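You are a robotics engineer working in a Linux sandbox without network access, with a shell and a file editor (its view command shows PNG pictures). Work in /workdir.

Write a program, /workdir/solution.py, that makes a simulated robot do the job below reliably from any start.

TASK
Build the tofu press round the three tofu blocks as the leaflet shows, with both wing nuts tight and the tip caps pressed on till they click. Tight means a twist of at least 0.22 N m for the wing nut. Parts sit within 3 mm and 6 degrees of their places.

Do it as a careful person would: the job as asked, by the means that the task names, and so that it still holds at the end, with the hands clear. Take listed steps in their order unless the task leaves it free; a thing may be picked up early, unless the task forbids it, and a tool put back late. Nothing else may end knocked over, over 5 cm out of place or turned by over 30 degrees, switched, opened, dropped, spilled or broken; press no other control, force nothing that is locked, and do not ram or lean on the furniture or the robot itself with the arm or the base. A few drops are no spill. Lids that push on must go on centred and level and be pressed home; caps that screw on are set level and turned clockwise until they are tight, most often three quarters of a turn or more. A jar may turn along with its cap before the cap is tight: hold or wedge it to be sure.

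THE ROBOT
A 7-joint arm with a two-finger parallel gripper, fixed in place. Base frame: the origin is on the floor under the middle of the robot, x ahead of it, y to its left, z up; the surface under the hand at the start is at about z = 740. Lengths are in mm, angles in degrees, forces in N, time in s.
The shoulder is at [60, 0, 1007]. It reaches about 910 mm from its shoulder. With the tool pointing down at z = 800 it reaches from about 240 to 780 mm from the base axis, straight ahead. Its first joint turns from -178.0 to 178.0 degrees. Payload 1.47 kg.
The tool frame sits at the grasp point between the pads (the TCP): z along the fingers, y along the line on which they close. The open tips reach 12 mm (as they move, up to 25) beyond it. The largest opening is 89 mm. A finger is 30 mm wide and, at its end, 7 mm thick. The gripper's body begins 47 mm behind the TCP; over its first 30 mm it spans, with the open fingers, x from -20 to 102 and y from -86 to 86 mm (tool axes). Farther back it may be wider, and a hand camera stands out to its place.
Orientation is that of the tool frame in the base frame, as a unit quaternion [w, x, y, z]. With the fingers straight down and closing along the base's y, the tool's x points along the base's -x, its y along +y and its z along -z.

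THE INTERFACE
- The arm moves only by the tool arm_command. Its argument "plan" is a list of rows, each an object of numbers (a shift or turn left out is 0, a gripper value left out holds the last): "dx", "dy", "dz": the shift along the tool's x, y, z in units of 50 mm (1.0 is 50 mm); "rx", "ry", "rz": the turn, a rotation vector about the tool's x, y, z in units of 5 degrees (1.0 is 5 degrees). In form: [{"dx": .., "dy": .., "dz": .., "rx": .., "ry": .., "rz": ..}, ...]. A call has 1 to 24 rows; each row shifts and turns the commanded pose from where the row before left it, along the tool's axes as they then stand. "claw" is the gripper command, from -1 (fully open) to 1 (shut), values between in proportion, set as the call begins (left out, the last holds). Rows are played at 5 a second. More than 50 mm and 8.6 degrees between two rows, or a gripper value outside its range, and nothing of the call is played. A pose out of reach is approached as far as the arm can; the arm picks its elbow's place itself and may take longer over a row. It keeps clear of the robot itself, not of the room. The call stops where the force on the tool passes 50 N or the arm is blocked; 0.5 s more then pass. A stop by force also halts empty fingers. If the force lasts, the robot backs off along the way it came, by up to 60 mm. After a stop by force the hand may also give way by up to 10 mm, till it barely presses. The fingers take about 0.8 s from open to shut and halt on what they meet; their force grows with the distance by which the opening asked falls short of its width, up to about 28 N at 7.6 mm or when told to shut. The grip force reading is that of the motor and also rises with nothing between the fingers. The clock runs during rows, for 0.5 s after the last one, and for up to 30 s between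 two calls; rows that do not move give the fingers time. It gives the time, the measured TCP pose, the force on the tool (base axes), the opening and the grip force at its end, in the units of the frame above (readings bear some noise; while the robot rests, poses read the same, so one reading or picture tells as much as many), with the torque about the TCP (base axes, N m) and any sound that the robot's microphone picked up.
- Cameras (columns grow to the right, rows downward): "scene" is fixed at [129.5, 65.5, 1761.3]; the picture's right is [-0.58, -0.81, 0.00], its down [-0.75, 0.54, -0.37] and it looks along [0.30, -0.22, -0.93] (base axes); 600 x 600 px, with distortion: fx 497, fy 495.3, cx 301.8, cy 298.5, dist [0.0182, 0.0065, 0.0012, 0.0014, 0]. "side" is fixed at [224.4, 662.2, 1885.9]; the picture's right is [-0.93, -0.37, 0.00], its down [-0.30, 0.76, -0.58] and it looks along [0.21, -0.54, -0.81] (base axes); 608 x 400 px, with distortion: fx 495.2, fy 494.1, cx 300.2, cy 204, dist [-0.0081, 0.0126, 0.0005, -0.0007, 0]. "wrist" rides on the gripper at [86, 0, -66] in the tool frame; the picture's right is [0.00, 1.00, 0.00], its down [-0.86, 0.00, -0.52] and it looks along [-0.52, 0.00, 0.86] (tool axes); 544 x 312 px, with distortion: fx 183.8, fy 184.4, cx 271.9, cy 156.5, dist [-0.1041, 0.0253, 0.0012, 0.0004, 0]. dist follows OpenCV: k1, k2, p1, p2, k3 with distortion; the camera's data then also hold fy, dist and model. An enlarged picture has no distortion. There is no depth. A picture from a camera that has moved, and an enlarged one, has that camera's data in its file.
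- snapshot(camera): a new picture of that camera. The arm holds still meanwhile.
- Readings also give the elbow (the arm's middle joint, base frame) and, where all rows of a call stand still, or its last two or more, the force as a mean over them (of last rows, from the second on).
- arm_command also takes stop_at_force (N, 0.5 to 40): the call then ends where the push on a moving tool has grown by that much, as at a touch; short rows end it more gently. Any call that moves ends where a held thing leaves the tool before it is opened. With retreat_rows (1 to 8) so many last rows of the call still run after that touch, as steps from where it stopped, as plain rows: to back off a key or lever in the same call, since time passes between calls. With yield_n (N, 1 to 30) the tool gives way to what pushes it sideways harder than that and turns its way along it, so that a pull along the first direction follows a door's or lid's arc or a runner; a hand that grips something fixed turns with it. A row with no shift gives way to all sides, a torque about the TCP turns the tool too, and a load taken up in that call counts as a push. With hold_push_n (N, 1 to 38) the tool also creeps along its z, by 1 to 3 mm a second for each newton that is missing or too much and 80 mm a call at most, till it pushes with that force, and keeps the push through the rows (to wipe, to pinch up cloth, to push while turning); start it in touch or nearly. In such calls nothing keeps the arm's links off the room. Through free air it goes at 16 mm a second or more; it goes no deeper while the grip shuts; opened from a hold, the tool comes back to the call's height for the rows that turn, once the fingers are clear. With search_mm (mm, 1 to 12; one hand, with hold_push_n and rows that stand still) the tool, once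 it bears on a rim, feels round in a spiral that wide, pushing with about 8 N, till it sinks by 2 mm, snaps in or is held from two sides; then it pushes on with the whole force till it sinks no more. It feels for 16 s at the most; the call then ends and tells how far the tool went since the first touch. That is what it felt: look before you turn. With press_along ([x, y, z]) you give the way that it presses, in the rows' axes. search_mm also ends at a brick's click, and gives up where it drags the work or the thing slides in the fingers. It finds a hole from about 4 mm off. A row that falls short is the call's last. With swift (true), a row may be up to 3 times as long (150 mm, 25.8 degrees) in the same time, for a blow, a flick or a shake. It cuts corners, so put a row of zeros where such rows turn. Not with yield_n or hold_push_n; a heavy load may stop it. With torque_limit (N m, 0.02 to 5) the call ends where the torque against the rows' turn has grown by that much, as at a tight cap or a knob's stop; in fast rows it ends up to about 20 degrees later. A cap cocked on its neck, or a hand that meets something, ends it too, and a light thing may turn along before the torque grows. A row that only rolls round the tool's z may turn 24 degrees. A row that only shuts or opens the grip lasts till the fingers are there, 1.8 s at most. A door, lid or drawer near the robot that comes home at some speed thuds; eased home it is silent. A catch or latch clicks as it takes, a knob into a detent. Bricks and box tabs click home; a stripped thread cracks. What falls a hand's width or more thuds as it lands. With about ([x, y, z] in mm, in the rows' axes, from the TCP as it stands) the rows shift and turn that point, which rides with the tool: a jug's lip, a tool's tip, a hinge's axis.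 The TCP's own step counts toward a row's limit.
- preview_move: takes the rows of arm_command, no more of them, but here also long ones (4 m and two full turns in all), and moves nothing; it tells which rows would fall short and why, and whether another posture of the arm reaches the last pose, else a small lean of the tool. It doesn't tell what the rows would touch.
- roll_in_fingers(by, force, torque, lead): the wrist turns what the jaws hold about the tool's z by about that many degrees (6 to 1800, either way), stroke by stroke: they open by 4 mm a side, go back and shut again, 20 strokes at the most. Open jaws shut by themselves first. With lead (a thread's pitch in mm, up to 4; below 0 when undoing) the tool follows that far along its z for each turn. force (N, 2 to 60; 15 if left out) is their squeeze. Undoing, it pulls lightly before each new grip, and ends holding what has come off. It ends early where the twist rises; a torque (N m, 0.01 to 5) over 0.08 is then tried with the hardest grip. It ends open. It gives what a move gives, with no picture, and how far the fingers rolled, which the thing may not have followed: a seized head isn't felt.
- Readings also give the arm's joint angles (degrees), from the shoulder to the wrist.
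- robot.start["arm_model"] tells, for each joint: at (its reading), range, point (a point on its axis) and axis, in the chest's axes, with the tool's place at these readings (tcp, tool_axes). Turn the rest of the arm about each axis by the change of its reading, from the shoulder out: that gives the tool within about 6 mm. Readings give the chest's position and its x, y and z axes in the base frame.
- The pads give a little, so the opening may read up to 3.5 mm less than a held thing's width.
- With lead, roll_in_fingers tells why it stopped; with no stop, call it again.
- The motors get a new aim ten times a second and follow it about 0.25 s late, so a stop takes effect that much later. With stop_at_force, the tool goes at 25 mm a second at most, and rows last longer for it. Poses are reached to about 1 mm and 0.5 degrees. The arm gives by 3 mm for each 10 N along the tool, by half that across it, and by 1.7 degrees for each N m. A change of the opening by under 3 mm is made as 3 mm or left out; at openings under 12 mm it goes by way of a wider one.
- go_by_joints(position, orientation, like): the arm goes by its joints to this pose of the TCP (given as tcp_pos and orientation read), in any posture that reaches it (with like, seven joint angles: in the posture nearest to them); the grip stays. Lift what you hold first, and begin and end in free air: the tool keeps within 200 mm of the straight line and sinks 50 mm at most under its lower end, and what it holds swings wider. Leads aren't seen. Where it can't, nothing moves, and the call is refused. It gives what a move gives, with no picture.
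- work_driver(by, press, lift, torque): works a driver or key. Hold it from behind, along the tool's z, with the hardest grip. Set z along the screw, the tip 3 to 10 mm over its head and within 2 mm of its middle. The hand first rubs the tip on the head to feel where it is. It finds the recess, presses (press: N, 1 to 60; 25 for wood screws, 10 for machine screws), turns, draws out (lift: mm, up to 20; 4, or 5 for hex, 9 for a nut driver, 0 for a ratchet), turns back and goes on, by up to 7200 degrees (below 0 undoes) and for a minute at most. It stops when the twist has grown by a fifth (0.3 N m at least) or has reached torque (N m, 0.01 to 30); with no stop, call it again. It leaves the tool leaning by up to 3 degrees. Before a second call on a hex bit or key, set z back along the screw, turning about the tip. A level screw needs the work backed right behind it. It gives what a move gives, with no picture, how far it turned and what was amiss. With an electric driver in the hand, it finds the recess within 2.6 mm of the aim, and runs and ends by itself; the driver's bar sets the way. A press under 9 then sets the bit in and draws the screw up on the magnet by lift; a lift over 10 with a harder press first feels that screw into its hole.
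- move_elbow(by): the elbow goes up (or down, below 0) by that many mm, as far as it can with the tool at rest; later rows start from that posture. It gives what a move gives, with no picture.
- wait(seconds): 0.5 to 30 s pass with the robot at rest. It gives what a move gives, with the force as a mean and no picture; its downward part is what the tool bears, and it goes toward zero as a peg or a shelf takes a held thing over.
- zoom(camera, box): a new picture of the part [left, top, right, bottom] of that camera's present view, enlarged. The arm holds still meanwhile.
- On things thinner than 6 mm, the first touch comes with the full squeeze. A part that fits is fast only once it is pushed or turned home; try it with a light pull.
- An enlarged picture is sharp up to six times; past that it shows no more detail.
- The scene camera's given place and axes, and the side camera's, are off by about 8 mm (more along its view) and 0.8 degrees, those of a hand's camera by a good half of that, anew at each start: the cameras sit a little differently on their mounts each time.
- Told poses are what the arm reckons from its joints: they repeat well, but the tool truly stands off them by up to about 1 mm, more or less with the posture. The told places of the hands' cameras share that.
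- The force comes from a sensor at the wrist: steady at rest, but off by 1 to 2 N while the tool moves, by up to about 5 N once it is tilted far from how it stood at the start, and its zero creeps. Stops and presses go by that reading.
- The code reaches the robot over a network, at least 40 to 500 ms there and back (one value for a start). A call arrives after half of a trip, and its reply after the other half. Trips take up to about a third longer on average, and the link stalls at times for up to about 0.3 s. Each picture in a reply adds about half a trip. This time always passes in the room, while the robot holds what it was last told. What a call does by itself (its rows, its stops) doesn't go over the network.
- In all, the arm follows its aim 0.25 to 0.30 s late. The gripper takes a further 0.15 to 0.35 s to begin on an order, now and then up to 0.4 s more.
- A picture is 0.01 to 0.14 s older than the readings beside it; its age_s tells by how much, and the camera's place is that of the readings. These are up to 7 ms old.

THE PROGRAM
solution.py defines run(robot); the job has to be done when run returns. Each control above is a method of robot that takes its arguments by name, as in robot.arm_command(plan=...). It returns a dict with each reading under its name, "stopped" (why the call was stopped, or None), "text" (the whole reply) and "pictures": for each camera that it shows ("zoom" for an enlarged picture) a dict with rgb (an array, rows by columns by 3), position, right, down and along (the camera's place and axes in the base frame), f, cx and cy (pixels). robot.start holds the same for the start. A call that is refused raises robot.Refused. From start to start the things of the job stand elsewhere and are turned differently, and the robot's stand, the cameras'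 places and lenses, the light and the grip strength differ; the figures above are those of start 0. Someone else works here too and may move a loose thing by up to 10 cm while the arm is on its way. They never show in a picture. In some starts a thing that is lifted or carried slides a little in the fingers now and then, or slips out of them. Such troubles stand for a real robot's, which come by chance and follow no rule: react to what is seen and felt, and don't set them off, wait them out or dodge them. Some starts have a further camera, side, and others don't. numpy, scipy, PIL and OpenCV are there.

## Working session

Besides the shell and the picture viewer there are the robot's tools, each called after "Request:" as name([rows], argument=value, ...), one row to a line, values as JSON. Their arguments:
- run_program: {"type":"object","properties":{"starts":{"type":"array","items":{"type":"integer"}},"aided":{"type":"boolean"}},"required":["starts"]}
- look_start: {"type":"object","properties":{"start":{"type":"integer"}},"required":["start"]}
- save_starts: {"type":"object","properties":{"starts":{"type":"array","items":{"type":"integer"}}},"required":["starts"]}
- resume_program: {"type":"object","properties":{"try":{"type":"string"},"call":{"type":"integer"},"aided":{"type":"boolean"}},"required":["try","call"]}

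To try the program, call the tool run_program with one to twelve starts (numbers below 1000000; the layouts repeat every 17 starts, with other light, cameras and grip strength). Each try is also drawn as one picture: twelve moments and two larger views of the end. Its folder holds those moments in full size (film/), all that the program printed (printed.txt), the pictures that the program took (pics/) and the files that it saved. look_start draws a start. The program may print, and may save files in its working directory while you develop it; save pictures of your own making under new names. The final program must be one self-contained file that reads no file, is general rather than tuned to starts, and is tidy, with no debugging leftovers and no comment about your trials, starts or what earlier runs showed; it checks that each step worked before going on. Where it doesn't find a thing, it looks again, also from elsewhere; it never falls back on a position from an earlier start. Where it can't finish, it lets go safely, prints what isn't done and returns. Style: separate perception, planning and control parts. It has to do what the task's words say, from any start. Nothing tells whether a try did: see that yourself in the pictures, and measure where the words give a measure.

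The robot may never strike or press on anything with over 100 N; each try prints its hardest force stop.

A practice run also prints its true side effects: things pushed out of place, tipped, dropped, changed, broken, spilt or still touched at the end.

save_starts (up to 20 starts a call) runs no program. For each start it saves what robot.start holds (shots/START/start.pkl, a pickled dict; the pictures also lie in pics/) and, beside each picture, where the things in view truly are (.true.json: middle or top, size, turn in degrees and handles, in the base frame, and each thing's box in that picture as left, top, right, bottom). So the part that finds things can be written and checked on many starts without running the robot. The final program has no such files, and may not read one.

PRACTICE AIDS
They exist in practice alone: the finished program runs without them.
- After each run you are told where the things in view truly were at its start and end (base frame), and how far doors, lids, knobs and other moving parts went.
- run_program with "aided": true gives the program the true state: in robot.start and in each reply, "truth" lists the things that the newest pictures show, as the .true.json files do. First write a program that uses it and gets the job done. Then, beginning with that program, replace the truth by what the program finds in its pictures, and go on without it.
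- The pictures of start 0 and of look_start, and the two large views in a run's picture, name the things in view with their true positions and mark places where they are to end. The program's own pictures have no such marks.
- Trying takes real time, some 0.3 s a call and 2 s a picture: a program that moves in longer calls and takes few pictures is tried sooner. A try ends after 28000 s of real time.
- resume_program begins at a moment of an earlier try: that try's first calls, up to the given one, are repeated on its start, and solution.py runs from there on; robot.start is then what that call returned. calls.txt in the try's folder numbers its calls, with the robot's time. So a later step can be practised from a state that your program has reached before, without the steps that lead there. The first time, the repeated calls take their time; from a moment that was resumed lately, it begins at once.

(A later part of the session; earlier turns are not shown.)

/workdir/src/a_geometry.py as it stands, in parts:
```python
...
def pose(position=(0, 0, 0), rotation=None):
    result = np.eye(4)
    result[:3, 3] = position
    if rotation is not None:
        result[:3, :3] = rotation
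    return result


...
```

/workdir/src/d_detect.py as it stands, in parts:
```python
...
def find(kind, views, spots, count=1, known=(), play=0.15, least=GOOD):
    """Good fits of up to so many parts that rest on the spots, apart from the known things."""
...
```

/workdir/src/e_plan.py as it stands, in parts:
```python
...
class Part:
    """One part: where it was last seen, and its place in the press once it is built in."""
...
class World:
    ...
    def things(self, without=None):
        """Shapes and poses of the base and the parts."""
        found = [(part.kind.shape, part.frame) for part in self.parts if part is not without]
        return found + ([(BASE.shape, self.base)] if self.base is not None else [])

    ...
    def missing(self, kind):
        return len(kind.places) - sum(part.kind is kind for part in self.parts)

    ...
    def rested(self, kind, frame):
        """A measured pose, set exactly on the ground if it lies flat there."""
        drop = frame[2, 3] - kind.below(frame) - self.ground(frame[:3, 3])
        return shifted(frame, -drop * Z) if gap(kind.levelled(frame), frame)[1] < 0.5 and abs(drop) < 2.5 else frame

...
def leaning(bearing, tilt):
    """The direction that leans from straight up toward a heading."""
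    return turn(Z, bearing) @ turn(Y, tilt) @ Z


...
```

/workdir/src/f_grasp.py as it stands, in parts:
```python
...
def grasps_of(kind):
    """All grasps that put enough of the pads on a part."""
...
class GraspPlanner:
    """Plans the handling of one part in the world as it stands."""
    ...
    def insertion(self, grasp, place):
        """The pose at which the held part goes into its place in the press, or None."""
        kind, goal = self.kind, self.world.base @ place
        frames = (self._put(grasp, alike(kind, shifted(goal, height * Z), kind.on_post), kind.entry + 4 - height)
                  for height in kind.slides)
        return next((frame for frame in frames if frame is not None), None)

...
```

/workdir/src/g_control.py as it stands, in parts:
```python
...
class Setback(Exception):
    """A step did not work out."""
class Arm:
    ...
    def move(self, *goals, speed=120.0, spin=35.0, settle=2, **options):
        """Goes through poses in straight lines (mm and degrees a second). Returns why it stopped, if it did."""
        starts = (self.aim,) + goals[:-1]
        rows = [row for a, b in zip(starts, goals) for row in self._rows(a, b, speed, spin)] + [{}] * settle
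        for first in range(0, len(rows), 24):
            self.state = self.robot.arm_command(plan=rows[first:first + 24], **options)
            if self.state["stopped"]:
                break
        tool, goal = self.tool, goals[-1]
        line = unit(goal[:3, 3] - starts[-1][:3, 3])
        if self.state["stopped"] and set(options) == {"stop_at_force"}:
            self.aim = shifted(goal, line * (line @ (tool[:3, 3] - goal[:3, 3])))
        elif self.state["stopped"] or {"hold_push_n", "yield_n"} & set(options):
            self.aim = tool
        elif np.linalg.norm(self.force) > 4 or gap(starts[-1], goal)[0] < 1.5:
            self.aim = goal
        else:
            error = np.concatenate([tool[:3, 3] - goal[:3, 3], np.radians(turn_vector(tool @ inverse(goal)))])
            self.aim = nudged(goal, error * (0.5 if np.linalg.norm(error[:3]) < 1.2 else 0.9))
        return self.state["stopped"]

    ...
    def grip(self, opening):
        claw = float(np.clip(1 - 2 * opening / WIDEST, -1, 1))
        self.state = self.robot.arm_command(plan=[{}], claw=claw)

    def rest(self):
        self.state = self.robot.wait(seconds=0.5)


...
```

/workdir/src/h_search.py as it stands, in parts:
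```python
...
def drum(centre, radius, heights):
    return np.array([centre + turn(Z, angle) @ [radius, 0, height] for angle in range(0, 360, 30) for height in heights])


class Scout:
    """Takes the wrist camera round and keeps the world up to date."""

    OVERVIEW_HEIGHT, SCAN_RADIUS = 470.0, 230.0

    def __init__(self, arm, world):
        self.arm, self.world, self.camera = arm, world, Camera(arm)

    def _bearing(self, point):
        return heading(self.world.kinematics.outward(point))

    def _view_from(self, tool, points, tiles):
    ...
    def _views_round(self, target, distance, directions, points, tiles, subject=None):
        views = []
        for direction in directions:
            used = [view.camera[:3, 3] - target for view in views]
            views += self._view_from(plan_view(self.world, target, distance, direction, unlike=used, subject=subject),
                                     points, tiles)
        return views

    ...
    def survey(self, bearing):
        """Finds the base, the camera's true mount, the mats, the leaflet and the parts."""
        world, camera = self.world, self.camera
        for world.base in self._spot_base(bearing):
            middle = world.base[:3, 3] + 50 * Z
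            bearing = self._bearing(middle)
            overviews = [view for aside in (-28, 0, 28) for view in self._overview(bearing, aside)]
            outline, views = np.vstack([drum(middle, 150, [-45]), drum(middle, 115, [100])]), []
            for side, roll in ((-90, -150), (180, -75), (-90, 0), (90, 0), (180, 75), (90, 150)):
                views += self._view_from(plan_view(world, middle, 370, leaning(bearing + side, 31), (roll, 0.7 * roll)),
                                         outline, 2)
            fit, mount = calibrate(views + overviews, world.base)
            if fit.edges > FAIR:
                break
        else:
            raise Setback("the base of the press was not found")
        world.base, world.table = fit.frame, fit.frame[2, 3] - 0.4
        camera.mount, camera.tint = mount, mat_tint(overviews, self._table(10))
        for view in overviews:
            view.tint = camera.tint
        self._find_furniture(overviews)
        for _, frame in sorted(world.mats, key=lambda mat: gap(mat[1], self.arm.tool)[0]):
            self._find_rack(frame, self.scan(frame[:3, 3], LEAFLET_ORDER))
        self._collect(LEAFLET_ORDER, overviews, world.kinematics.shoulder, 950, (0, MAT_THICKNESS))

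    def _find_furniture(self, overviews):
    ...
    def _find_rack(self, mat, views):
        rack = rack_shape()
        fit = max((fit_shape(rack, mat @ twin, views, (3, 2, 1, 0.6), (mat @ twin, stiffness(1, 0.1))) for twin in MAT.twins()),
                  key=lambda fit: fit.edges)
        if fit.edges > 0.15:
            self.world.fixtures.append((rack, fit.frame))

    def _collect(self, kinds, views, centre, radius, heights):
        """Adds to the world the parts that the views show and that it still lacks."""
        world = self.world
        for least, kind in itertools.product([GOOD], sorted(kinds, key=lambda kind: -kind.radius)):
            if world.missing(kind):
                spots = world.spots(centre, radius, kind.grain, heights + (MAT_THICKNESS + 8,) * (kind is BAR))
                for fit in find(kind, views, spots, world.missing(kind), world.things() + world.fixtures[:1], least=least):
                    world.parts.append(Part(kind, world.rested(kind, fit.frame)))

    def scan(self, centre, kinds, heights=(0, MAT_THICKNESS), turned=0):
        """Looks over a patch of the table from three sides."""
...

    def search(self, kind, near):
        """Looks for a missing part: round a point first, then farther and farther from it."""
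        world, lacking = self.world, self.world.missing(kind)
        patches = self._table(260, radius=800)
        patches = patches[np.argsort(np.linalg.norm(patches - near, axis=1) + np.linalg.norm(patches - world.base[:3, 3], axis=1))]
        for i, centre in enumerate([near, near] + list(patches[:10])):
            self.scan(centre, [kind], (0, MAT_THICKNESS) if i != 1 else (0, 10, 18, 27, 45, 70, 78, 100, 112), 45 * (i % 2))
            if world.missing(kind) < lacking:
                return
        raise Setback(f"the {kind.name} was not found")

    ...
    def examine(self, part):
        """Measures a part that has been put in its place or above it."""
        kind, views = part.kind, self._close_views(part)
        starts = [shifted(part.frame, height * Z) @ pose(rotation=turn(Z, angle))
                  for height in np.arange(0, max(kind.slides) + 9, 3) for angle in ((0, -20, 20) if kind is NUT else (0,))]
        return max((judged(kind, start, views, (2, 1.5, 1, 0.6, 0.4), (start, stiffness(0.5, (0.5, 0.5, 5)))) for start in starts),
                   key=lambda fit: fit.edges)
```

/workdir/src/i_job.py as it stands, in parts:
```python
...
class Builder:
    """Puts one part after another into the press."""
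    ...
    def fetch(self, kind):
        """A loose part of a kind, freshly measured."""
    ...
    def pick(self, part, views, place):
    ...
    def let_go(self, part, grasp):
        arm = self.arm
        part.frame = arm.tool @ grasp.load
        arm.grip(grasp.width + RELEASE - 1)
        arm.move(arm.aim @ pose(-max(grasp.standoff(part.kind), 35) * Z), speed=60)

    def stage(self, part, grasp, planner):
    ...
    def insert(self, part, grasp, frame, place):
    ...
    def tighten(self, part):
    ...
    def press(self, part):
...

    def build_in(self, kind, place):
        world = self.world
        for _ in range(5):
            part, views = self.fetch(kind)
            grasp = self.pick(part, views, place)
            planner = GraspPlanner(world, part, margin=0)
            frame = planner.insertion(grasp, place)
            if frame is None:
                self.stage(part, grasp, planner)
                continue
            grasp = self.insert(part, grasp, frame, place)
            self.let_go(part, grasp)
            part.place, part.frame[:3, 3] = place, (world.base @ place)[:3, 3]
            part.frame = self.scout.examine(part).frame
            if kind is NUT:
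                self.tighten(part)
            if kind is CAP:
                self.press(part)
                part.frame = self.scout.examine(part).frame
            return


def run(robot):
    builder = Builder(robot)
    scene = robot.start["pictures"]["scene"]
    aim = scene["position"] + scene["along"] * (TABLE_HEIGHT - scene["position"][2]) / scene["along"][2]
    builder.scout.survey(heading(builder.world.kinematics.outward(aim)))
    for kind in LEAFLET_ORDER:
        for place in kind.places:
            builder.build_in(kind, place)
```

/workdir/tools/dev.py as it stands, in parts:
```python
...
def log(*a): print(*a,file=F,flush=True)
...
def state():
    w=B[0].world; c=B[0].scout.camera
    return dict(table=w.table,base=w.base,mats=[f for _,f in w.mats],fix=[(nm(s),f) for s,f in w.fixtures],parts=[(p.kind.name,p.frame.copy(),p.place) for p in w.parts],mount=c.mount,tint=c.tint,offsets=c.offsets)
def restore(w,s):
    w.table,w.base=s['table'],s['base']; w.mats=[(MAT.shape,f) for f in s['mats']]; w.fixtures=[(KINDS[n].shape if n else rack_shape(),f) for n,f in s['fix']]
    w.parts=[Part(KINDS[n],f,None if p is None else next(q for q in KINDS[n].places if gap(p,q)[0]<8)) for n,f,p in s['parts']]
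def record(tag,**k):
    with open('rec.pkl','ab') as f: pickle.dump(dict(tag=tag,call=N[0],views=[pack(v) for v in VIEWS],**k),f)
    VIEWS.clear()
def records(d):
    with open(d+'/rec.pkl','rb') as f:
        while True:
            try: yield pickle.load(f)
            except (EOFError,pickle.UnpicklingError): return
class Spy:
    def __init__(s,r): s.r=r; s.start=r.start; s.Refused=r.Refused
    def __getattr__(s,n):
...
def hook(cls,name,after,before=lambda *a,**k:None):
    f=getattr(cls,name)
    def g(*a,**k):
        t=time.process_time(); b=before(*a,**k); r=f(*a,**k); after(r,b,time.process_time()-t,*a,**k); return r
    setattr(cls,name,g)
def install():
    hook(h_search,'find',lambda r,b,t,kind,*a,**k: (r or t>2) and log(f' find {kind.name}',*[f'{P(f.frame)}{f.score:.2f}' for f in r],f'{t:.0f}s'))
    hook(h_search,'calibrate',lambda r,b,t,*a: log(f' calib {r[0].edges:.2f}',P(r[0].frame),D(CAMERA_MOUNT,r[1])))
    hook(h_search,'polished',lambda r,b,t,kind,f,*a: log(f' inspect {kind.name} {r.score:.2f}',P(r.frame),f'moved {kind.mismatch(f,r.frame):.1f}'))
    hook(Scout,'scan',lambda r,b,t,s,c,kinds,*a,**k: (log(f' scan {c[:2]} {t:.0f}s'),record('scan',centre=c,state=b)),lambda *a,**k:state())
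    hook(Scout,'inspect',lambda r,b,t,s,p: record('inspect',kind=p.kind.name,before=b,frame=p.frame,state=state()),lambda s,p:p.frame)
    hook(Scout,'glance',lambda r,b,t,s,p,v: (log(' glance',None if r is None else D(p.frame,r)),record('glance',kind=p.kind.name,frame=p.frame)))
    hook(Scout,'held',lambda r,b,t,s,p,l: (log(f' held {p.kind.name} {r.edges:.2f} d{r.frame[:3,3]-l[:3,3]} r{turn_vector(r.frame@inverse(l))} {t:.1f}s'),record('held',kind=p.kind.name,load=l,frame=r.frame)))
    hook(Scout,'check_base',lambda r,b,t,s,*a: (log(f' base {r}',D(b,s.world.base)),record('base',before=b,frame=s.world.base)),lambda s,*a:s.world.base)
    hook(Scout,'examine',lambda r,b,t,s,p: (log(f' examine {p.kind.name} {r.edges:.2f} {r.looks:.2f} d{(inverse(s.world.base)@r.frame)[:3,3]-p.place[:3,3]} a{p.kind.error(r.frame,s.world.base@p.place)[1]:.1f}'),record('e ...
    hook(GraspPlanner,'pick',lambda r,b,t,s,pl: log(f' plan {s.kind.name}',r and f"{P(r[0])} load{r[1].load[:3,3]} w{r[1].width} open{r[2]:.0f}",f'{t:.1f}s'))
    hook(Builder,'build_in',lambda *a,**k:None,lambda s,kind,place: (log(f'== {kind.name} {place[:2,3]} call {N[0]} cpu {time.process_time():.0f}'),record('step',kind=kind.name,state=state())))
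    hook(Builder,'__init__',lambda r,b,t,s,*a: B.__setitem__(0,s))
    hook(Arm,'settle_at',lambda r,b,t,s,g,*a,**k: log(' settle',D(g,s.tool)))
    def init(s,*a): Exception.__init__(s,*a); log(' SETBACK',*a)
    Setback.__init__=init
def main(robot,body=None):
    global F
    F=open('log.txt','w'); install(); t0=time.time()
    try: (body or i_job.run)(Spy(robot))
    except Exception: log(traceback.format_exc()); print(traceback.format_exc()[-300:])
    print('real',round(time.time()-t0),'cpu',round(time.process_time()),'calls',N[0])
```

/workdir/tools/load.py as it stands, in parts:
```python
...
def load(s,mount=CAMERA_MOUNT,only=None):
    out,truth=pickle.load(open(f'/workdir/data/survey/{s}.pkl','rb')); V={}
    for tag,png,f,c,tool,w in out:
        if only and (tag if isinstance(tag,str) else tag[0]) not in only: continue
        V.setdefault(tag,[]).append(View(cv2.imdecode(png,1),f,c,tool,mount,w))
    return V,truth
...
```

```bash
cd /workdir && python3 - <<'E'
p='src/h_search.py'; s=open(p).read()
s=s.replace('''        for _, frame in sorted(world.mats, key=lambda mat: gap(mat[1], self.arm.tool)[0]):
            self._find_rack(frame, self.scan(frame[:3, 3], LEAFLET_ORDER))
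        self._collect(LEAFLET_ORDER, overviews, world.kinematics.shoulder, 950, (0, MAT_THICKNESS))
''','''        mats, views = sorted((frame for _, frame in world.mats), key=lambda frame: gap(frame, self.arm.tool)[0]), []
        for mat in mats:
            views += self._patch_views(mat[:3, 3])
            self._find_rack(mat, views[-3:])
        self._collect(LEAFLET_ORDER, views, [mat[:3, 3] for mat in mats], self.PATCH_RADIUS)
        self._collect(LEAFLET_ORDER, overviews, [world.kinematics.shoulder], 950)
''')
a=s.index('    def _collect('); b=s.index('    def search(')
s=s[:a]+'''    def _collect(self, kinds, views, centres, radius, heights=(0, MAT_THICKNESS)):
        """Adds to the world the parts that the views show round some points and that it still lacks."""
        world = self.world
        for kind in sorted(kinds, key=lambda kind: -kind.radius):
            if views and world.missing(kind):
                levels = heights + (MAT_THICKNESS + 8,) * (kind is BAR)
                spots = np.vstack([world.spots(centre, radius, kind.grain, levels) for centre in centres])
                for fit in find(kind, views, spots, world.missing(kind), world.things() + world.fixtures[:1]):
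                    world.parts.append(Part(kind, world.rested(kind, fit.frame)))

    def _patch_views(self, centre, turned=0):
        """Looks over a patch of the table from three sides."""
        target = np.append(centre[:2], self.world.table + MAT_THICKNESS)
        sides = [leaning(self._bearing(target) + side + turned, 21) for side in (90, 180, -90)]
        return self._views_round(target, 470, sides, drum(target, self.PATCH_RADIUS, (0, 30)), 4)

'''+s[b:]
s=s.replace('''            self.scan(centre, [kind], (0, MAT_THICKNESS) if i != 1 else (0, 10, 18, 27, 45, 70, 78, 100, 112), 45 * (i % 2))
''','''            heights = (0, MAT_THICKNESS) if i != 1 else (0, 10, 18, 27, 45, 70, 78, 100, 112)
            self._collect([kind], self._patch_views(centre, 45 * (i % 2)), [centre], self.PATCH_RADIUS, heights)
''').replace("SCAN_RADIUS","PATCH_RADIUS")
open(p,'w').write(s)

p='src/i_job.py'; s=open(p).read()
a=s.index('    def build_in('); b=s.index('def run(')
s=s[:a]+'''    def attempt(self, kind, place):
        world = self.world
        part, views = self.fetch(kind)
        grasp = self.pick(part, views, place)
        planner = GraspPlanner(world, part, margin=0)
        frame = planner.insertion(grasp, place)
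        if frame is None:
            self.stage(part, grasp, planner)
            return None
        grasp = self.insert(part, grasp, frame, place)
        self.let_go(part, grasp)
        part.place, part.frame[:3, 3] = place, (world.base @ place)[:3, 3]
        part.frame = self.scout.examine(part).frame
        return part

    def build_in(self, kind, place):
        for _ in range(5):
            try:
                part = self.attempt(kind, place)
            except Setback as setback:
                if "moved" not in str(setback) and "missed" not in str(setback):
                    raise
                continue
            if part is None:
                continue
            if kind is NUT:
                self.tighten(part)
            if kind is CAP:
                self.press(part)
                part.frame = self.scout.examine(part).frame
            return


'''+s[b:]
open(p,'w').write(s)
p='tools/dev.py'; s=open(p).read()
a=s.index("    hook(Scout,'scan'"); b=s.index("    hook(Scout,'inspect'")
s=s[:a]+'''    hook(Scout,'_collect',lambda r,b,t,s,kinds,v,c,*a: (log(f' collect {c[0][:2]} {t:.0f}s'),VIEWS.__setitem__(slice(None),v),record('collect',centres=c,state=b,kinds=[k.name for k in kinds])),lambda *a,**k:state())
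    hook(Camera,'view',lambda r,*a,**k: VIEWS.append(r))
'''+s[b:]
s+='''def resumed(d,call,then=None):
    rec=next(r for r in records('/workdir/runs/'+d) if r['tag']=='step' and r['call']==call)
    def body(robot):
        N[0]=call; b=Builder(robot); s=rec['state']; restore(b.world,s); c=b.scout.camera; c.mount,c.tint,c.offsets=s['mount'],s['tint'],s['offsets']
        if then: return then(b)
        for kind in LEAFLET_ORDER:
            for place in kind.places:
                if not any(p.place is place for p in b.world.parts): b.build_in(kind,place)
    return body
'''
s=s.replace("s.start=r.start;","s.start=r.start if 'arm_model' in r.start and 'wrist' in r.start['pictures'] else {**pickle.load(open('/workdir/runs/'+FROM[0]+'/start.pkl','rb')),**{k:v for k,v in r.start.items() if k!='pictures'}}; pickle.dump(dict(s.start),open('start.pkl','wb'));").replace("F=None;","F=None; FROM=[None];").replace("def resumed(d,call,then=None):\n","def resumed(d,call,then=None):\n    FROM[0]=d\n")
open(p,'w').write(s)
E
python3 -c "import solution"
```

```text
(no output)
```

Request:
run_program(starts=[18,22,28])

```text
start 18: the program ran to its end; ended at 340 s after 242 calls; force stops 0; side effects: tofu is still touched; picture: runs/015_start18/film.png
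truly, at the start (base frame, mm): tofu press base middle [490.0, 409.0, 815.0], turned 143.0 degrees; drain plate middle [580.0, 209.0, 755.0], turned -136.0 degrees; tofu block middle [677.0, 301.0, 771.0], turned 82.0 degrees; tofu block middle [768.0, 280.0, 761.0], turned -143.0 degrees; tofu block middle [704.0, 228.0, 771.0], turned 150.0 degrees; long wall middle [248.0, 640.0, 780.0], turned -37.0 degrees; short wall middle [177.0, 544.0, 780.0], turned -37.0 degrees; long wall middle [284.0, 688.0, 780.0], turned -37.0 degrees; short wall middle [213.0, 592.0, 780.0], turned -37.0 degrees; press block middle [730.0, 81.0, 766.0], turned 81.0 degrees; cross bar middle [201.0, 432.0, 761.0], turned 159.0 degrees; nylon washer middle [467.0, 100.0, 754.0], turned 170.0 degrees; nylon washer middle [532.0, 76.0, 754.0], turned -125.0 degrees; wing nut middle [682.0, 11.0, 760.0], turned 126.0 degrees; tip cap middle [649.0, -35.0, 758.0], turned -94.0 degrees; wing nut middle [569.0, 103.0, 760.0], turned 115.0 degrees
truly, at the end (base frame, mm): tofu press base middle [490.0, 409.0, 815.0], turned 143.0 degrees; drain plate middle [490.0, 410.0, 761.0], turned 143.0 degrees; tofu block middle [517.0, 390.0, 787.0], turned 143.0 degrees; tofu block middle [768.0, 280.0, 766.0], turned -143.0 degrees; tofu block middle [489.0, 409.0, 787.0], turned 143.0 degrees; long wall middle [248.0, 640.0, 780.0], turned -37.0 degrees; short wall middle [177.0, 544.0, 780.0], turned -37.0 degrees; long wall middle [284.0, 688.0, 780.0], turned -37.0 degrees; short wall middle [213.0, 592.0, 780.0], turned -37.0 degrees; press block middle [730.0, 81.0, 766.0], turned 81.0 degrees; cross bar middle [201.0, 432.0, 761.0], turned 159.0 degrees; nylon washer middle [467.0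, 100.0, 754.0], turned 170.0 degrees; nylon washer middle [532.0, 76.0, 754.0], turned -125.0 degrees; wing nut middle [682.0, 11.0, 760.0], turned 126.0 degrees; tip cap middle [649.0, -35.0, 758.0], turned -94.0 degrees; wing nut middle [569.0, 103.0, 760.0], turned 115.0 degrees
lace)
  File "/workdir/src/i_job.py", line 140, in attempt
    grasp = self.pick(part, views, place)
  File "/workdir/src/i_job.py", line 63, in pick
    raise Setback(arm.state["stopped"])
g_control.Setback: stopped in row 2: the held thing left the tool; the commanded pose is now the measured one

real 384 cpu 81 calls 242

start 22: the program ran to its end; ended at 254 s after 155 calls; force stops 0; side effects: tofu is still touched; picture: runs/015_start22/film.png
truly, at the start (base frame, mm): tofu press base middle [533.0, -25.0, 815.0], turned 127.0 degrees; drain plate middle [488.0, -255.0, 755.0], turned -90.0 degrees; tofu block middle [607.0, -230.0, 771.0], turned -179.0 degrees; tofu block middle [624.0, -318.0, 769.0], turned 129.0 degrees; tofu block middle [506.0, -372.0, 771.0], turned -43.0 degrees; long wall middle [538.0, 309.0, 780.0], turned -95.0 degrees; short wall middle [419.0, 320.0, 780.0], turned -95.0 degrees; long wall middle [598.0, 303.0, 780.0], turned -95.0 degrees; short wall middle [479.0, 314.0, 780.0], turned -95.0 degrees; press block middle [411.0, -412.0, 766.0], turned -56.0 degrees; cross bar middle [359.0, 326.0, 764.0], turned -95.0 degrees; nylon washer middle [368.0, -213.0, 754.0], turned 143.0 degrees; nylon washer middle [289.0, -326.0, 751.0], turned -114.0 degrees; wing nut middle [316.0, -234.0, 760.0], turned -40.0 degrees; tip cap middle [430.0, -247.0, 758.0], turned 85.0 degrees; wing nut middle [391.0, -289.0, 760.0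], turned -10.0 degrees
truly, at the end (base frame, mm): tofu press base middle [533.0, -25.0, 815.0], turned 127.0 degrees; drain plate middle [533.0, -24.0, 761.0], turned -53.0 degrees; tofu block middle [607.0, -230.0, 771.0], turned -179.0 degrees; tofu block middle [624.0, -318.0, 769.0], turned 129.0 degrees; tofu block middle [506.0, -372.0, 772.0], turned -44.0 degrees; long wall middle [538.0, 309.0, 780.0], turned -95.0 degrees; short wall middle [419.0, 320.0, 780.0], turned -95.0 degrees; long wall middle [598.0, 303.0, 780.0], turned -95.0 degrees; short wall middle [479.0, 314.0, 780.0], turned -95.0 degrees; press block middle [411.0, -412.0, 766.0], turned -56.0 degrees; cross bar middle [359.0, 326.0, 764.0], turned -95.0 degrees; nylon washer middle [368.0, -213.0, 754.0], turned 143.0 degrees; nylon washer middle [289.0, -326.0, 751.0], turned -114.0 degrees; wing nut middle [316.0, -234.0, 760.0], turned -40.0 degrees; tip cap middle [430.0, -247.0, 758.0], turned 85.0 degrees; wing nut middle [391.0, -289.0, 760.0], turned -10.0 degrees
lace)
  File "/workdir/src/i_job.py", line 140, in attempt
    grasp = self.pick(part, views, place)
  File "/workdir/src/i_job.py", line 63, in pick
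    raise Setback(arm.state["stopped"])
g_control.Setback: stopped in row 2: the held thing left the tool; the commanded pose is now the measured one

real 299 cpu 76 calls 155

start 28: the program ran to its end; ended at 1577 s after 1135 calls; force stops 0; side effects: none; picture: runs/015_start28/film.png
truly, at the start (base frame, mm): tofu press base middle [491.0, -17.0, 815.0], turned -164.0 degrees; drain plate middle [496.0, -208.0, 755.0], turned -153.0 degrees; tofu block middle [642.0, -220.0, 761.0], turned -178.0 degrees; tofu block middle [715.0, -332.0, 761.0], turned 0.0 degrees; tofu block middle [687.0, -448.0, 761.0], turned -54.0 degrees; long wall middle [513.0, 261.0, 780.0], turned -94.0 degrees; short wall middle [394.0, 268.0, 780.0], turned -94.0 degrees; long wall middle [573.0, 257.0, 780.0], turned -94.0 degrees; short wall middle [453.0, 265.0, 780.0], turned -94.0 degrees; press block middle [450.0, -464.0, 762.0], turned -31.0 degrees; cross bar middle [360.0, 301.0, 762.0], turned 86.0 degrees; nylon washer middle [382.0, -318.0, 754.0], turned 106.0 degrees; nylon washer middle [348.0, -261.0, 754.0], turned -146.0 degrees; wing nut middle [437.0, -368.0, 760.0], turned -154.0 degrees; tip cap middle [296.0, -412.0, 758.0], turned -27.0 degrees; wing nut middle [490.0, -296.0, 760.0], turned -20.0 degrees
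truly, at the end (base frame, mm): tofu press base middle [492.0, -17.0, 815.0], turned -164.0 degrees; drain plate middle [491.0, -17.0, 761.0], turned -164.0 degrees; tofu block middle [493.0, -16.0, 787.0], turned -163.0 degrees; tofu block middle [354.0, -397.0, 771.0], turned 180.0 degrees; tofu block middle [687.0, -448.0, 761.0], turned -54.0 degrees; long wall middle [502.0, -49.0, 786.0], turned -164.0 degrees; short wall middle [436.0, -33.0, 786.0], turned 106.0 degrees; long wall middle [483.0, 16.0, 786.0], turned -164.0 degrees; short wall middle [548.0, 0.0, 786.0], turned 106.0 degrees; press block middle [492.0, -16.0, 824.0], turned 16.0 degrees; cross bar middle [493.0, -17.0, 846.0], turned 17.0 degrees; nylon washer middle [585.0, 11.0, 856.0], turned 151.0 degrees; nylon washer middle [398.0, -44.0, 856.0], turned -118.0 degrees; wing nut middle [586.0, 11.0, 870.0], turned -90.0 degrees; tip cap middle [398.0, -44.0, 890.0], turned 107.0 degrees; wing nut middle [398.0, -44.0, 870.0], turned 72.0 degrees
real 1619 cpu 125 calls 1135
```

```bash
cd /workdir && grep -h "claw': -0.0[0-9]\|claw': 0.3[0-9]" runs/015_start*/log.txt | awk '{print $(NF-1),$NF}' | tr '\n' ' '; echo; grep -v '^  #\|find\|glance\|inspect\|plan' runs/015_start28/log.txt | cut -c1-100 | sed 's/  */ /g' | awk '/^==/{printf "\n%s",$0; next}{printf " |%s",$0}' | sed 's/held [a-z]* [a-z]*/h/g; s/examine [a-z]* [a-z]*/EX/; s/base True/b/g; s/SETBACK the fingers missed the tofu block/MISS/g' | tail -n +2 | cut -c1-520
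```

```text
w48.0 g0.9 w47.5 g1.9 w48.0 g1.2 w46.3 g11.3 w47.9 g0.7 w46.5 g10.1 measured one w48.1 g1.3 measured one w48.4 g1.1 w48.1 g0.8 w48.4 g1.1 w48.1 g0.6 w51.5 g0.0 w48.1 g1.4 measured one w57.7 g0.0 w48.1 g0.8 w29.9 g0.0 w29.6 g0.0 w30.4 g0.2 
== drain plate [0. 0.] call 84 cpu 85 | h 0.76 d[ 0.66 -0.4 -0.33] r[ 0.01 -0.07 -0.35] 0.1s | h 0.82 d[-0.01 0.03 -0. ] r[-0. -0.01 -0.08] 0.1s | b d[-0.83 -0.18 0. ] r[ 0. 0. -0.16] | settle d[ 0.33 -0.26 0.53] r[-0.02 0.14 -0.24] | EX 0.82 0.91 d[-0.06 0.06 0.25] a0.4
== tofu block [0. 0.] call 126 cpu 87 | SETBACK the tofu block has moved | collect [ 642.5 -220.77] 3s | MISS | h 0.36 d[-0.04 -0.02 -0. ] r[-0. 0.03 -0. ] 0.5s | h 0.57 d[-0.09 0.47 -0.06] r[ 0.05 1.07 -0.03] 0.0s | b d[0.83 0.39 0. ] r[0. 0. 0.11] | settle d[ 0.16 0.01 -0.19] r[-0.09 0.12 -0.02] | EX 0.54 0.84 d[ 0.96 0.08 -0.08] a0.7
== tofu block [-33. 0.] call 221 cpu 94 | MISS | h 0.35 d[-6.17 -0.11 6.29] r[-0.05 6.8 0.03] 0.4s | collect [ 418.63 -225.14] 3s | MISS | h 0.28 d[ 4.94 0.04 14.61] r[ 0.03 26.67 -0.01] 0.4s | collect [ 574.72 -339.08] 2s | MISS
== tofu block [33. 0.] call 369 cpu 104 | MISS | h 0.50 d[-0.63 0.29 0.55] r[-0.01 -2.04 -0. ] 0.0s | MISS | MISS | MISS
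== long wall [ 0. -34.] call 457 cpu 106 | h 0.55 d[0.03 0.03 0. ] r[ 0. -0.07 0.02] 0.1s | h 0.59 d[ 0.02 -0.03 0. ] r[ 0. -0.04 -0.02] 0.1s | b d[-0.31 -0.32 0. ] r[0. 0. 0.06] | settle d[ 0.12 0.02 -0.11] r[0.09 0.13 0.02] | EX 0.72 0.99 d[-0.14 0.48 0.09] a0.2
== long wall [ 0. 34.] call 496 cpu 108 | h 0.59 d[-0. -0.08 0. ] r[-0. -0.08 0. ] 0.1s | h 0.64 d[-0.03 -0.02 -0. ] r[-0. -0.06 -0.01] 0.1s | b d[0.3 0.19 0. ] r[0. 0. 0.01] | settle d[0.1 0.09 0.1 ] r[ 0.21 0.02 -0.22] | h 0.63 d[-0.05 -0.01 -0. ] r[-0. -0.06 -0. ] 0.1s | b d[ 0.09 -0.13 0. ] r[ 0. 0. -0.08] | settle d[-0.05 -0.05 0.1 ] r[-0.04 0.04 -0.06] | EX 0.72 0.99 d[ 0.03 0.07 -0.1 ] a0.4
== short wall [-58. 0.] call 549 cpu 109 | h 0.57 d[0.05 0.02 0. ] r[-0. 0. -0.02] 0.1s | h 0.56 d[0.05 0.01 0. ] r[-0. -0.01 -0.01] 0.1s | b d[-0.59 -0.5 0. ] r[0. 0. 0.04] | settle d[0.09 0.4 0.4 ] r[-0.35 0.1 0.3 ] | EX 0.64 0.86 d[ 0.35 0.51 -0.34] a0.2
== short wall [58. 0.] call 592 cpu 111 | h 0.59 d[0.08 0.03 0. ] r[-0. 0.03 -0.01] 0.1s | h 0.55 d[ 0.11 -0.06 0. ] r[-0. 0.06 -0.01] 0.1s | b d[ 0.39 -0.1 0. ] r[0. 0. 0.04] | settle d[ 0.06 -0.06 -0.46] r[ 0.02 -0.07 0.2 ] | EX 0.61 0.81 d[ 0.21 0.54 -0.05] a0.4
== press block [0. 0.] call 634 cpu 112 | h 0.56 d[0.1 0.01 0. ] r[ 0.01 0.1 -0.01] 0.1s | h 0.58 d[0.06 0.02 0. ] r[-0. -0.08 0. ] 0.1s | b d[0.22 0.58 0. ] r[ 0. 0. -0.08] | settle d[ 0.23 -0.29 0.3 ] r[-0.08 -0.22 0.06] | EX 0.60 0.91 d[ 0.32 0.04 -0.07] a0.3
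== cross bar [0. 0.] call 675 cpu 113 | h 0.65 d[ 0.53 -0.15 0.04] r[ 0.01 -0.73 0.01] 0.1s | h 0.71 d[-0.02 0.08 -0. ] r[ 0. -0.04 0.01] 0.1s | b d[-0. -0.09 0. ] r[0. 0. 0.03] | settle d[ 0.33 -0.12 0.36] r[ 0.22 0.19 -0.13] | EX 0.70 0.82 d[-0.22 -0.07 0.31] a0.3
== nylon washer [-98. 0.] call 717 cpu 115 | h 0.62 d[-0.2 -0.07 -0. ] r[-0. -0.02 0.8 ] 0.0s | h 0.64 d[-0.05 -0. -0. ] r[ 0. -0.04 0.46] 0.0s | b d[-0.08 0.04 0. ] r[0. 0. 0.02] | settle d[-0.2 0.1 -0.5] r[-0.18 0.42 -0.13] | h 0.67 d[-0.84 0.03 0.69] r[-0.01 -3.25 -0.58] 0.0s | b d[ 0.05 -0.02 0. ] r[ 0. 0. -0.] | settle d[ 0.17 -0.07 -0.27] r[-0. -0.08 -0.01] | h 0.62 d[ 0.01 -0. 0. ] r[-0. -0.01 -0.5 ] 0.0s | b d[0.25 0.38 0. ] r[0. 0. 0.01] | settle d[-0.15 -0.01 -0.01] r[-0.02 -0.09 0.06] | h 0.65 d[-0.01 -0
== nylon washer [98. 0.] call 803 cpu 117 | h 0.63 d[-0.06 -0.06 -0. ] r[ 0. -0.04 0. ] 0.0s | h 0.64 d[-0.41 -0.05 -2.27] r[ 0. -1.54 0.01] 0.0s | b d[-0.21 -0.6 0. ] r[0. 0. 0.09] | settle d[0.51 0.18 0.35] r[-0.14 0.03 0.14] | EX 0.58 0.77 d[-0.67 0.22 -0.05] a0.1
== wing nut [-98. 0.] call 839 cpu 118 | h 0.72 d[-0.08 -0.09 -0. ] r[ 0. -0. -0.59] 0.0s | h 0.67 d[-0.01 -0.03 -0. ] r[ 0. 0.02 -0.3 ] 0.0s | b d[0.15 0.43 0. ] r[ 0. 0. -0.03] | settle d[ 0.16 -0.03 0.2 ] r[-0.03 -0.21 0.17] | EX 0.67 0.92 d[-0.14 0.19 7.21] a0.1
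== wing nut [98. 0.] call 931 cpu 120 | h 0.69 d[-0.28 -0.05 -0. ] r[-0. -0.01 0.05] 0.0s | h 0.71 d[-0.07 0.02 -0. ] r[0. 0.01 0.19] 0.0s | b d[-0.28 -0.42 0. ] r[0. 0. 0.01] | settle d[-0.2 -0.21 -0.3 ] r[ 0.35 -0.11 0.23] | EX 0.69 0.93 d[ 0.53 -0. 7.66] a0.4
== tip cap [-98. 0.] call 1027 cpu 122 | h 0.49 d[-0.15 0.02 -0. ] r[ 0. -0.01 -0.31] 0.0s | h 0.66 d[-0.01 0.02 0. ] r[ 0. -0.01 -0.32] 0.0s | b d[0.35 0.53 0. ] r[ 0. 0. -0.21] | settle d[ 0.26 0.19 -0.2 ] r[-0.2 -0.14 0.12] | EX 0.62 0.87 d[ 0.06 -0.51 4.79] a0.1 | examine tip cap 0.59 0.84 d[ 0.2 -0.2 3.67] a0.2
== tip cap [98. 0.] call 1084 cpu 123 | h 0.47 d[-0.04 -0.05 -0. ] r[ 0. -0. -0.32] 0.3s | h 0.60 d[-0.01 -0.03 0. ] r[-0. -0.01 -0.15] 0.0s | b d[ 0.29 -0.12 0. ] r[0. 0. 0.11] | settle d[-0.63 -0.18 -0.3 ] r[ 0.07 -0.1 0.19] | EX 0.56 0.91 d[ 0.21 -0.56 4.49] a0.1 | examine tip cap 0.57 0.89 d[ 0.17 -0.23 3.2 ] a0.2
```

```bash
cd /workdir && L=runs/015_start28/log.txt; sel(){ awk -v a=$1 -v b=$2 '/^  #/{n=substr($1,2)+0} n>=a&&n<=b' ${3:-$L} | grep -v ' wai \| go_ \|arm4  t' | sed "s/stopped in row/row/; s/the force on the tool changed by as much as was asked.*/F/; s/'//g; s/stop_at_force/sf/; s/  */ /g" | cut -c1-190; }; sel 740 800 | grep -v 'held\|base\|settle'; sel 1000 1027; sel 1062 1080
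```

```text
 #745 arm24 {sf: 4} t938 [398.8,-45.3,915.7] F[-0.4,0.6,0.2] T0.0 w23.9 g27.0 STOP row 7: F
 #746 arm3 t939 [399.1,-45.1,921.1] F[-0.25,0.22,0.03] T0.0 w23.9 g27.1 
 #757 arm24 {sf: 4} t948 [398.2,-44.8,916.6] F[-0.4,0.3,0.3] T-0.01 w23.9 g27.3 STOP row 6: F
 #758 arm3 t950 [398.2,-44.8,921.8] F[-0.14,0.31,0.01] T-0.01 w23.9 g26.5 
 #768 arm24 {sf: 4} t958 [397.6,-44.9,915.7] F[-0.5,0.5,-0.1] T0.0 w23.9 g26.8 STOP row 6: F
 #769 arm3 t959 [397.4,-45.1,921.2] F[-0.21,0.23,0.08] T-0.01 w23.9 g26.9 
 #777 arm24 {sf: 4} t964 [398.3,-44.8,916.6] F[-0.5,0.5,0.2] T-0.01 w23.9 g27.0 STOP row 5: F
 #778 arm3 t965 [398.5,-45.1,921.6] F[-0.12,0.52,-0.11] T-0.02 w23.9 g26.3 
 #789 arm24 {sf: 4} t978 [397.3,-44.3,882.6] F[0.0,0.4,0.0] T-0.01 w23.9 g26.7 
 #790 arm4 {sf: 4} t980 [397.5,-44.1,879.2] F[-0.15,0.45,0.26] T-0.01 w23.9 g26.7 STOP row 4: F
 #791 arm1 {claw: 0.28} t981 [397.5,-44.1,879.2] F[-0.14,0.44,-0.03] T-0.01 w32.0 g0.1 
 #792 arm5 t983 [395.1,-43.8,914.4] F[-0.31,0.37,0.0] T-0.01 w32.0 g0.0 
 #796 arm1 {claw: -1.0} t989 [349.5,46.9,903.7] F[-0.18,0.11,-0.56] T-0.04 w88.9 g0.0 
 #1000 arm18 {torque_limit: 0.12} t1359 [586.0,9.9,897.9] F[-2.62,0.27,0.31] T0.03 w41.1 g26.6 
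 #1001 arm1 {claw: -0.15} t1360 [586.2,9.9,898.3] F[-1.18,0.28,0.2] T0.0 w51.2 g0.1 
 #1002 arm10 t1363 [586.6,10.2,898.5] F[0.09,0.26,0.0] T0.0 w51.2 g0.1 
 #1003 arm1 {claw: 1.0} t1365 [586.0,10.2,898.3] F[-2.19,0.17,0.55] T0.01 w41.1 g26.9 
 #1004 arm18 {torque_limit: 0.12} t1370 [586.0,10.5,897.9] F[0.15,0.59,-0.01] T-0.04 w41.1 g26.6 
 #1005 arm1 {claw: -0.15} t1372 [586.4,10.6,898.5] F[-0.54,0.37,-1.09] T0.0 w51.2 g0.0 
 #1006 arm10 t1375 [586.2,10.3,898.2] F[0.01,0.35,-0.05] T0.0 w51.2 g0.1 
 #1007 arm1 {claw: 1.0} t1377 [585.7,9.9,898.5] F[-0.17,0.51,0.04] T0.01 w41.1 g26.8 
 #1008 arm18 {torque_limit: 0.12} t1382 [586.1,10.5,897.8] F[0.62,0.38,-0.32] T-0.04 w41.1 g26.5 
 #1009 arm1 {claw: -0.15} t1384 [586.6,10.5,898.2] F[0.22,0.31,-1.22] T0.0 w51.2 g0.1 
 #1010 arm10 t1386 [586.1,10.1,898.3] F[-0.04,0.32,-0.11] T0.0 w51.2 g0.1 
 #1011 arm1 {claw: 1.0} t1388 [585.9,10.1,898.5] F[-0.15,0.45,0.11] T0.0 w41.1 g26.3 
 #1012 arm18 {torque_limit: 0.12} t1392 [585.9,10.4,897.8] F[-0.15,0.53,0.0] T-0.04 w41.1 g26.9 
 #1013 arm1 {claw: -0.15} t1394 [585.9,10.4,897.8] F[0.01,0.46,-0.07] T-0.01 w51.2 g0.1 
 #1014 arm10 t1396 [586.6,10.3,898.6] F[-0.26,0.16,-0.33] T0.0 w51.2 g0.0 
 #1015 arm1 {claw: 1.0} t1398 [586.0,10.3,898.6] F[-0.39,0.3,-0.03] T0.01 w41.1 g25.5 
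 #1016 arm18 {torque_limit: 0.12} t1402 [585.8,10.5,897.6] F[0.04,0.37,-0.03] T-0.04 w41.1 g26.4 
 #1017 arm1 {claw: -0.15} t1404 [585.8,10.5,897.6] F[0.07,0.36,-0.13] T0.0 w51.2 g0.1 
 #1018 arm10 t1406 [586.2,10.3,897.5] F[-0.02,0.12,-0.16] T0.0 w51.2 g0.2 
 #1019 arm1 {claw: 1.0} t1408 [586.0,10.2,898.8] F[-0.61,0.09,1.32] T0.0 w41.6 g26.7 
 #1020 arm18 {torque_limit: 0.12} t1412 [586.1,10.4,898.0] F[0.08,0.38,0.06] T-0.03 w41.6 g26.5 
 #1021 arm1 {claw: -0.15} t1414 [586.1,10.4,898.0] F[-0.03,0.22,0.09] T0.0 w51.2 g0.1 
 #1022 arm10 t1416 [586.4,10.0,898.1] F[0.08,0.32,0.04] T-0.01 w51.2 g0.0 
 #1023 arm1 {claw: 1.0} t1418 [586.1,10.1,898.2] F[-0.04,0.21,0.08] T0.0 w41.6 g25.8 
 #1024 arm18 {torque_limit: 0.12} t1420 [585.9,10.3,898.0] F[-0.3,1.2,-0.2] T-0.09 w41.6 g26.9 STOP row 9: the torque grew by the amount asked; the commanded pose is now the measured one 
 #1025 arm22 {torque_limit: 0.2} t1422 [585.9,10.3,897.9] F[0.0,1.1,-0.1] T0.05 w41.6 g26.2 STOP row 3: the torque grew by the amount asked; the commanded pose is now the measured one 
 #1026 arm1 {claw: -0.15} t1423 [585.9,10.3,897.9] F[0.12,0.46,-0.13] T0.0 w51.2 g0.0 
== tip cap [-98. 0.] call 1027 cpu 122
 #1064 arm1 {claw: -1.0} t1472 [355.5,35.7,952.8] F[0.24,0.1,-0.16] T-0.07 w88.9 g0.1 
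 examine tip cap 0.62 0.87 d[ 0.06 -0.51 4.79] a0.1
 #1070 arm1 {claw: 1.0} t1481 [336.0,-111.2,952.8] F[0.0,0.13,0.89] T0.01 w0.0 g21.3 
 #1074 arm15 {sf: 4} t1489 [399.1,-45.2,923.6] F[0.1,0.7,0.6] T0.0 w0.0 g20.9 STOP row 13: F
 #1075 arm16 {hold_push_n: 38} t1493 [399.5,-45.1,921.9] F[-14.9,2.81,33.9] T0.02 w0.0 g20.8 [heard=snap]
 #1079 arm1 {claw: -1.0} t1500 [355.4,35.0,958.1] F[0.34,0.07,-0.39] T-0.07 w88.9 g0.1 
```

```bash
cd /workdir && cat > tools/sel.sh <<'E'
#!/bin/bash
# sel.sh run from to
awk -v a=$2 -v b=$3 '/^  #/{n=substr($1,2)+0} n>=a&&n<=b' /workdir/runs/$1/log.txt | grep -v ' wai \|arm4  t' | sed "s/stopped in row/row/; s/the force on the tool changed by as much as was asked[^[]*/F/; s/; the commanded pose is now the measured one//; s/'//g; s/stop_at_force/sf/; s/  */ /g" | cut -c1-190
E
chmod +x tools/sel.sh; grep -h "w46.3 g11\|w46.5 g10\|heard" runs/015_start*/log.txt | cut -c1-200; tools/sel.sh 015_start28 1052 1060
cat > solution.py <<'E'
import sys; sys.path.insert(0,'/workdir/tools')
import dev
from dev import *
def then(b):
    def close_on(part,width):
        a=b.arm; out=[]
        for d in (1,2,2.5,3,3.5,4,4.5,5,5.5,6):
            a.grip(width-d); s=(d,round(width-a.opening,1),a.squeeze); a.rest(); out.append(s+(a.squeeze,)); a.grip(width+4)
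            if s[2]>5.3: break
        print(width,out); a.grip(width+12); a.move(a.aim@pose(-60*Z)); raise Setback('x')
    b.close_on=close_on; H=list(TOFU.holds)
    for h in H[:2]:
        TOFU.holds=[h]; grasps_of.cache_clear()
        for i in range(2):
            try: part,views=b.fetch(TOFU); b.pick(part,views,TOFU.places[0])
            except Setback as e:
                if str(e)=='x': break
def run(robot): dev.main(robot,dev.resumed('015_start22',int([l for l in open('/workdir/runs/015_start22/log.txt') if '== tofu' in l][0].split()[-3]),then))
E
grep '==' runs/015_start22/log.txt
```

```text
  #241 arm1 {'claw': -0.07} t340 [762.6,276.3,773.0] F[-0.12,-0.38,0.25] T0.01 w46.3 g11.3  
  #154 arm1 {'claw': -0.07} t253 [504.2,-370.5,784.4] F[-0.13,-0.31,-0.13] T0.03 w46.5 g10.1  
  #256 go_  t328 [424.5,-228.6,871.1] F[0.3,0.1,-0.1] T0.01 w47.6 g0.0  ['heard=thud']
  #1075 arm16 {'hold_push_n': 38} t1493 [399.5,-45.1,921.9] F[-14.9,2.81,33.9] T0.02 w0.0 g20.8  ['heard=snap']
  #1127 arm16 {'hold_push_n': 38} t1568 [587.3,10.2,921.9] F[-14.58,0.02,32.73] T0.01 w0.0 g21.3  ['heard=snap']
 settle d[ 0.26 0.19 -0.2 ] r[-0.2 -0.14 0.12]
 #1058 arm15 {sf: 4} t1462 [398.6,-44.1,911.9] F[0.2,0.2,0.6] T0.0 w15.6 g26.9 STOP row 13: F
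 #1059 arm1 {claw: 0.46} t1464 [398.6,-44.1,911.8] F[0.16,0.18,0.09] T0.0 w24.4 g0.0 
 #1060 arm5 t1465 [398.3,-44.2,946.9] F[0.07,0.3,-0.03] T0.0 w24.4 g0.0 
== drain plate [0. 0.] call 84 cpu 73
== tofu block [0. 0.] call 125 cpu 75
```

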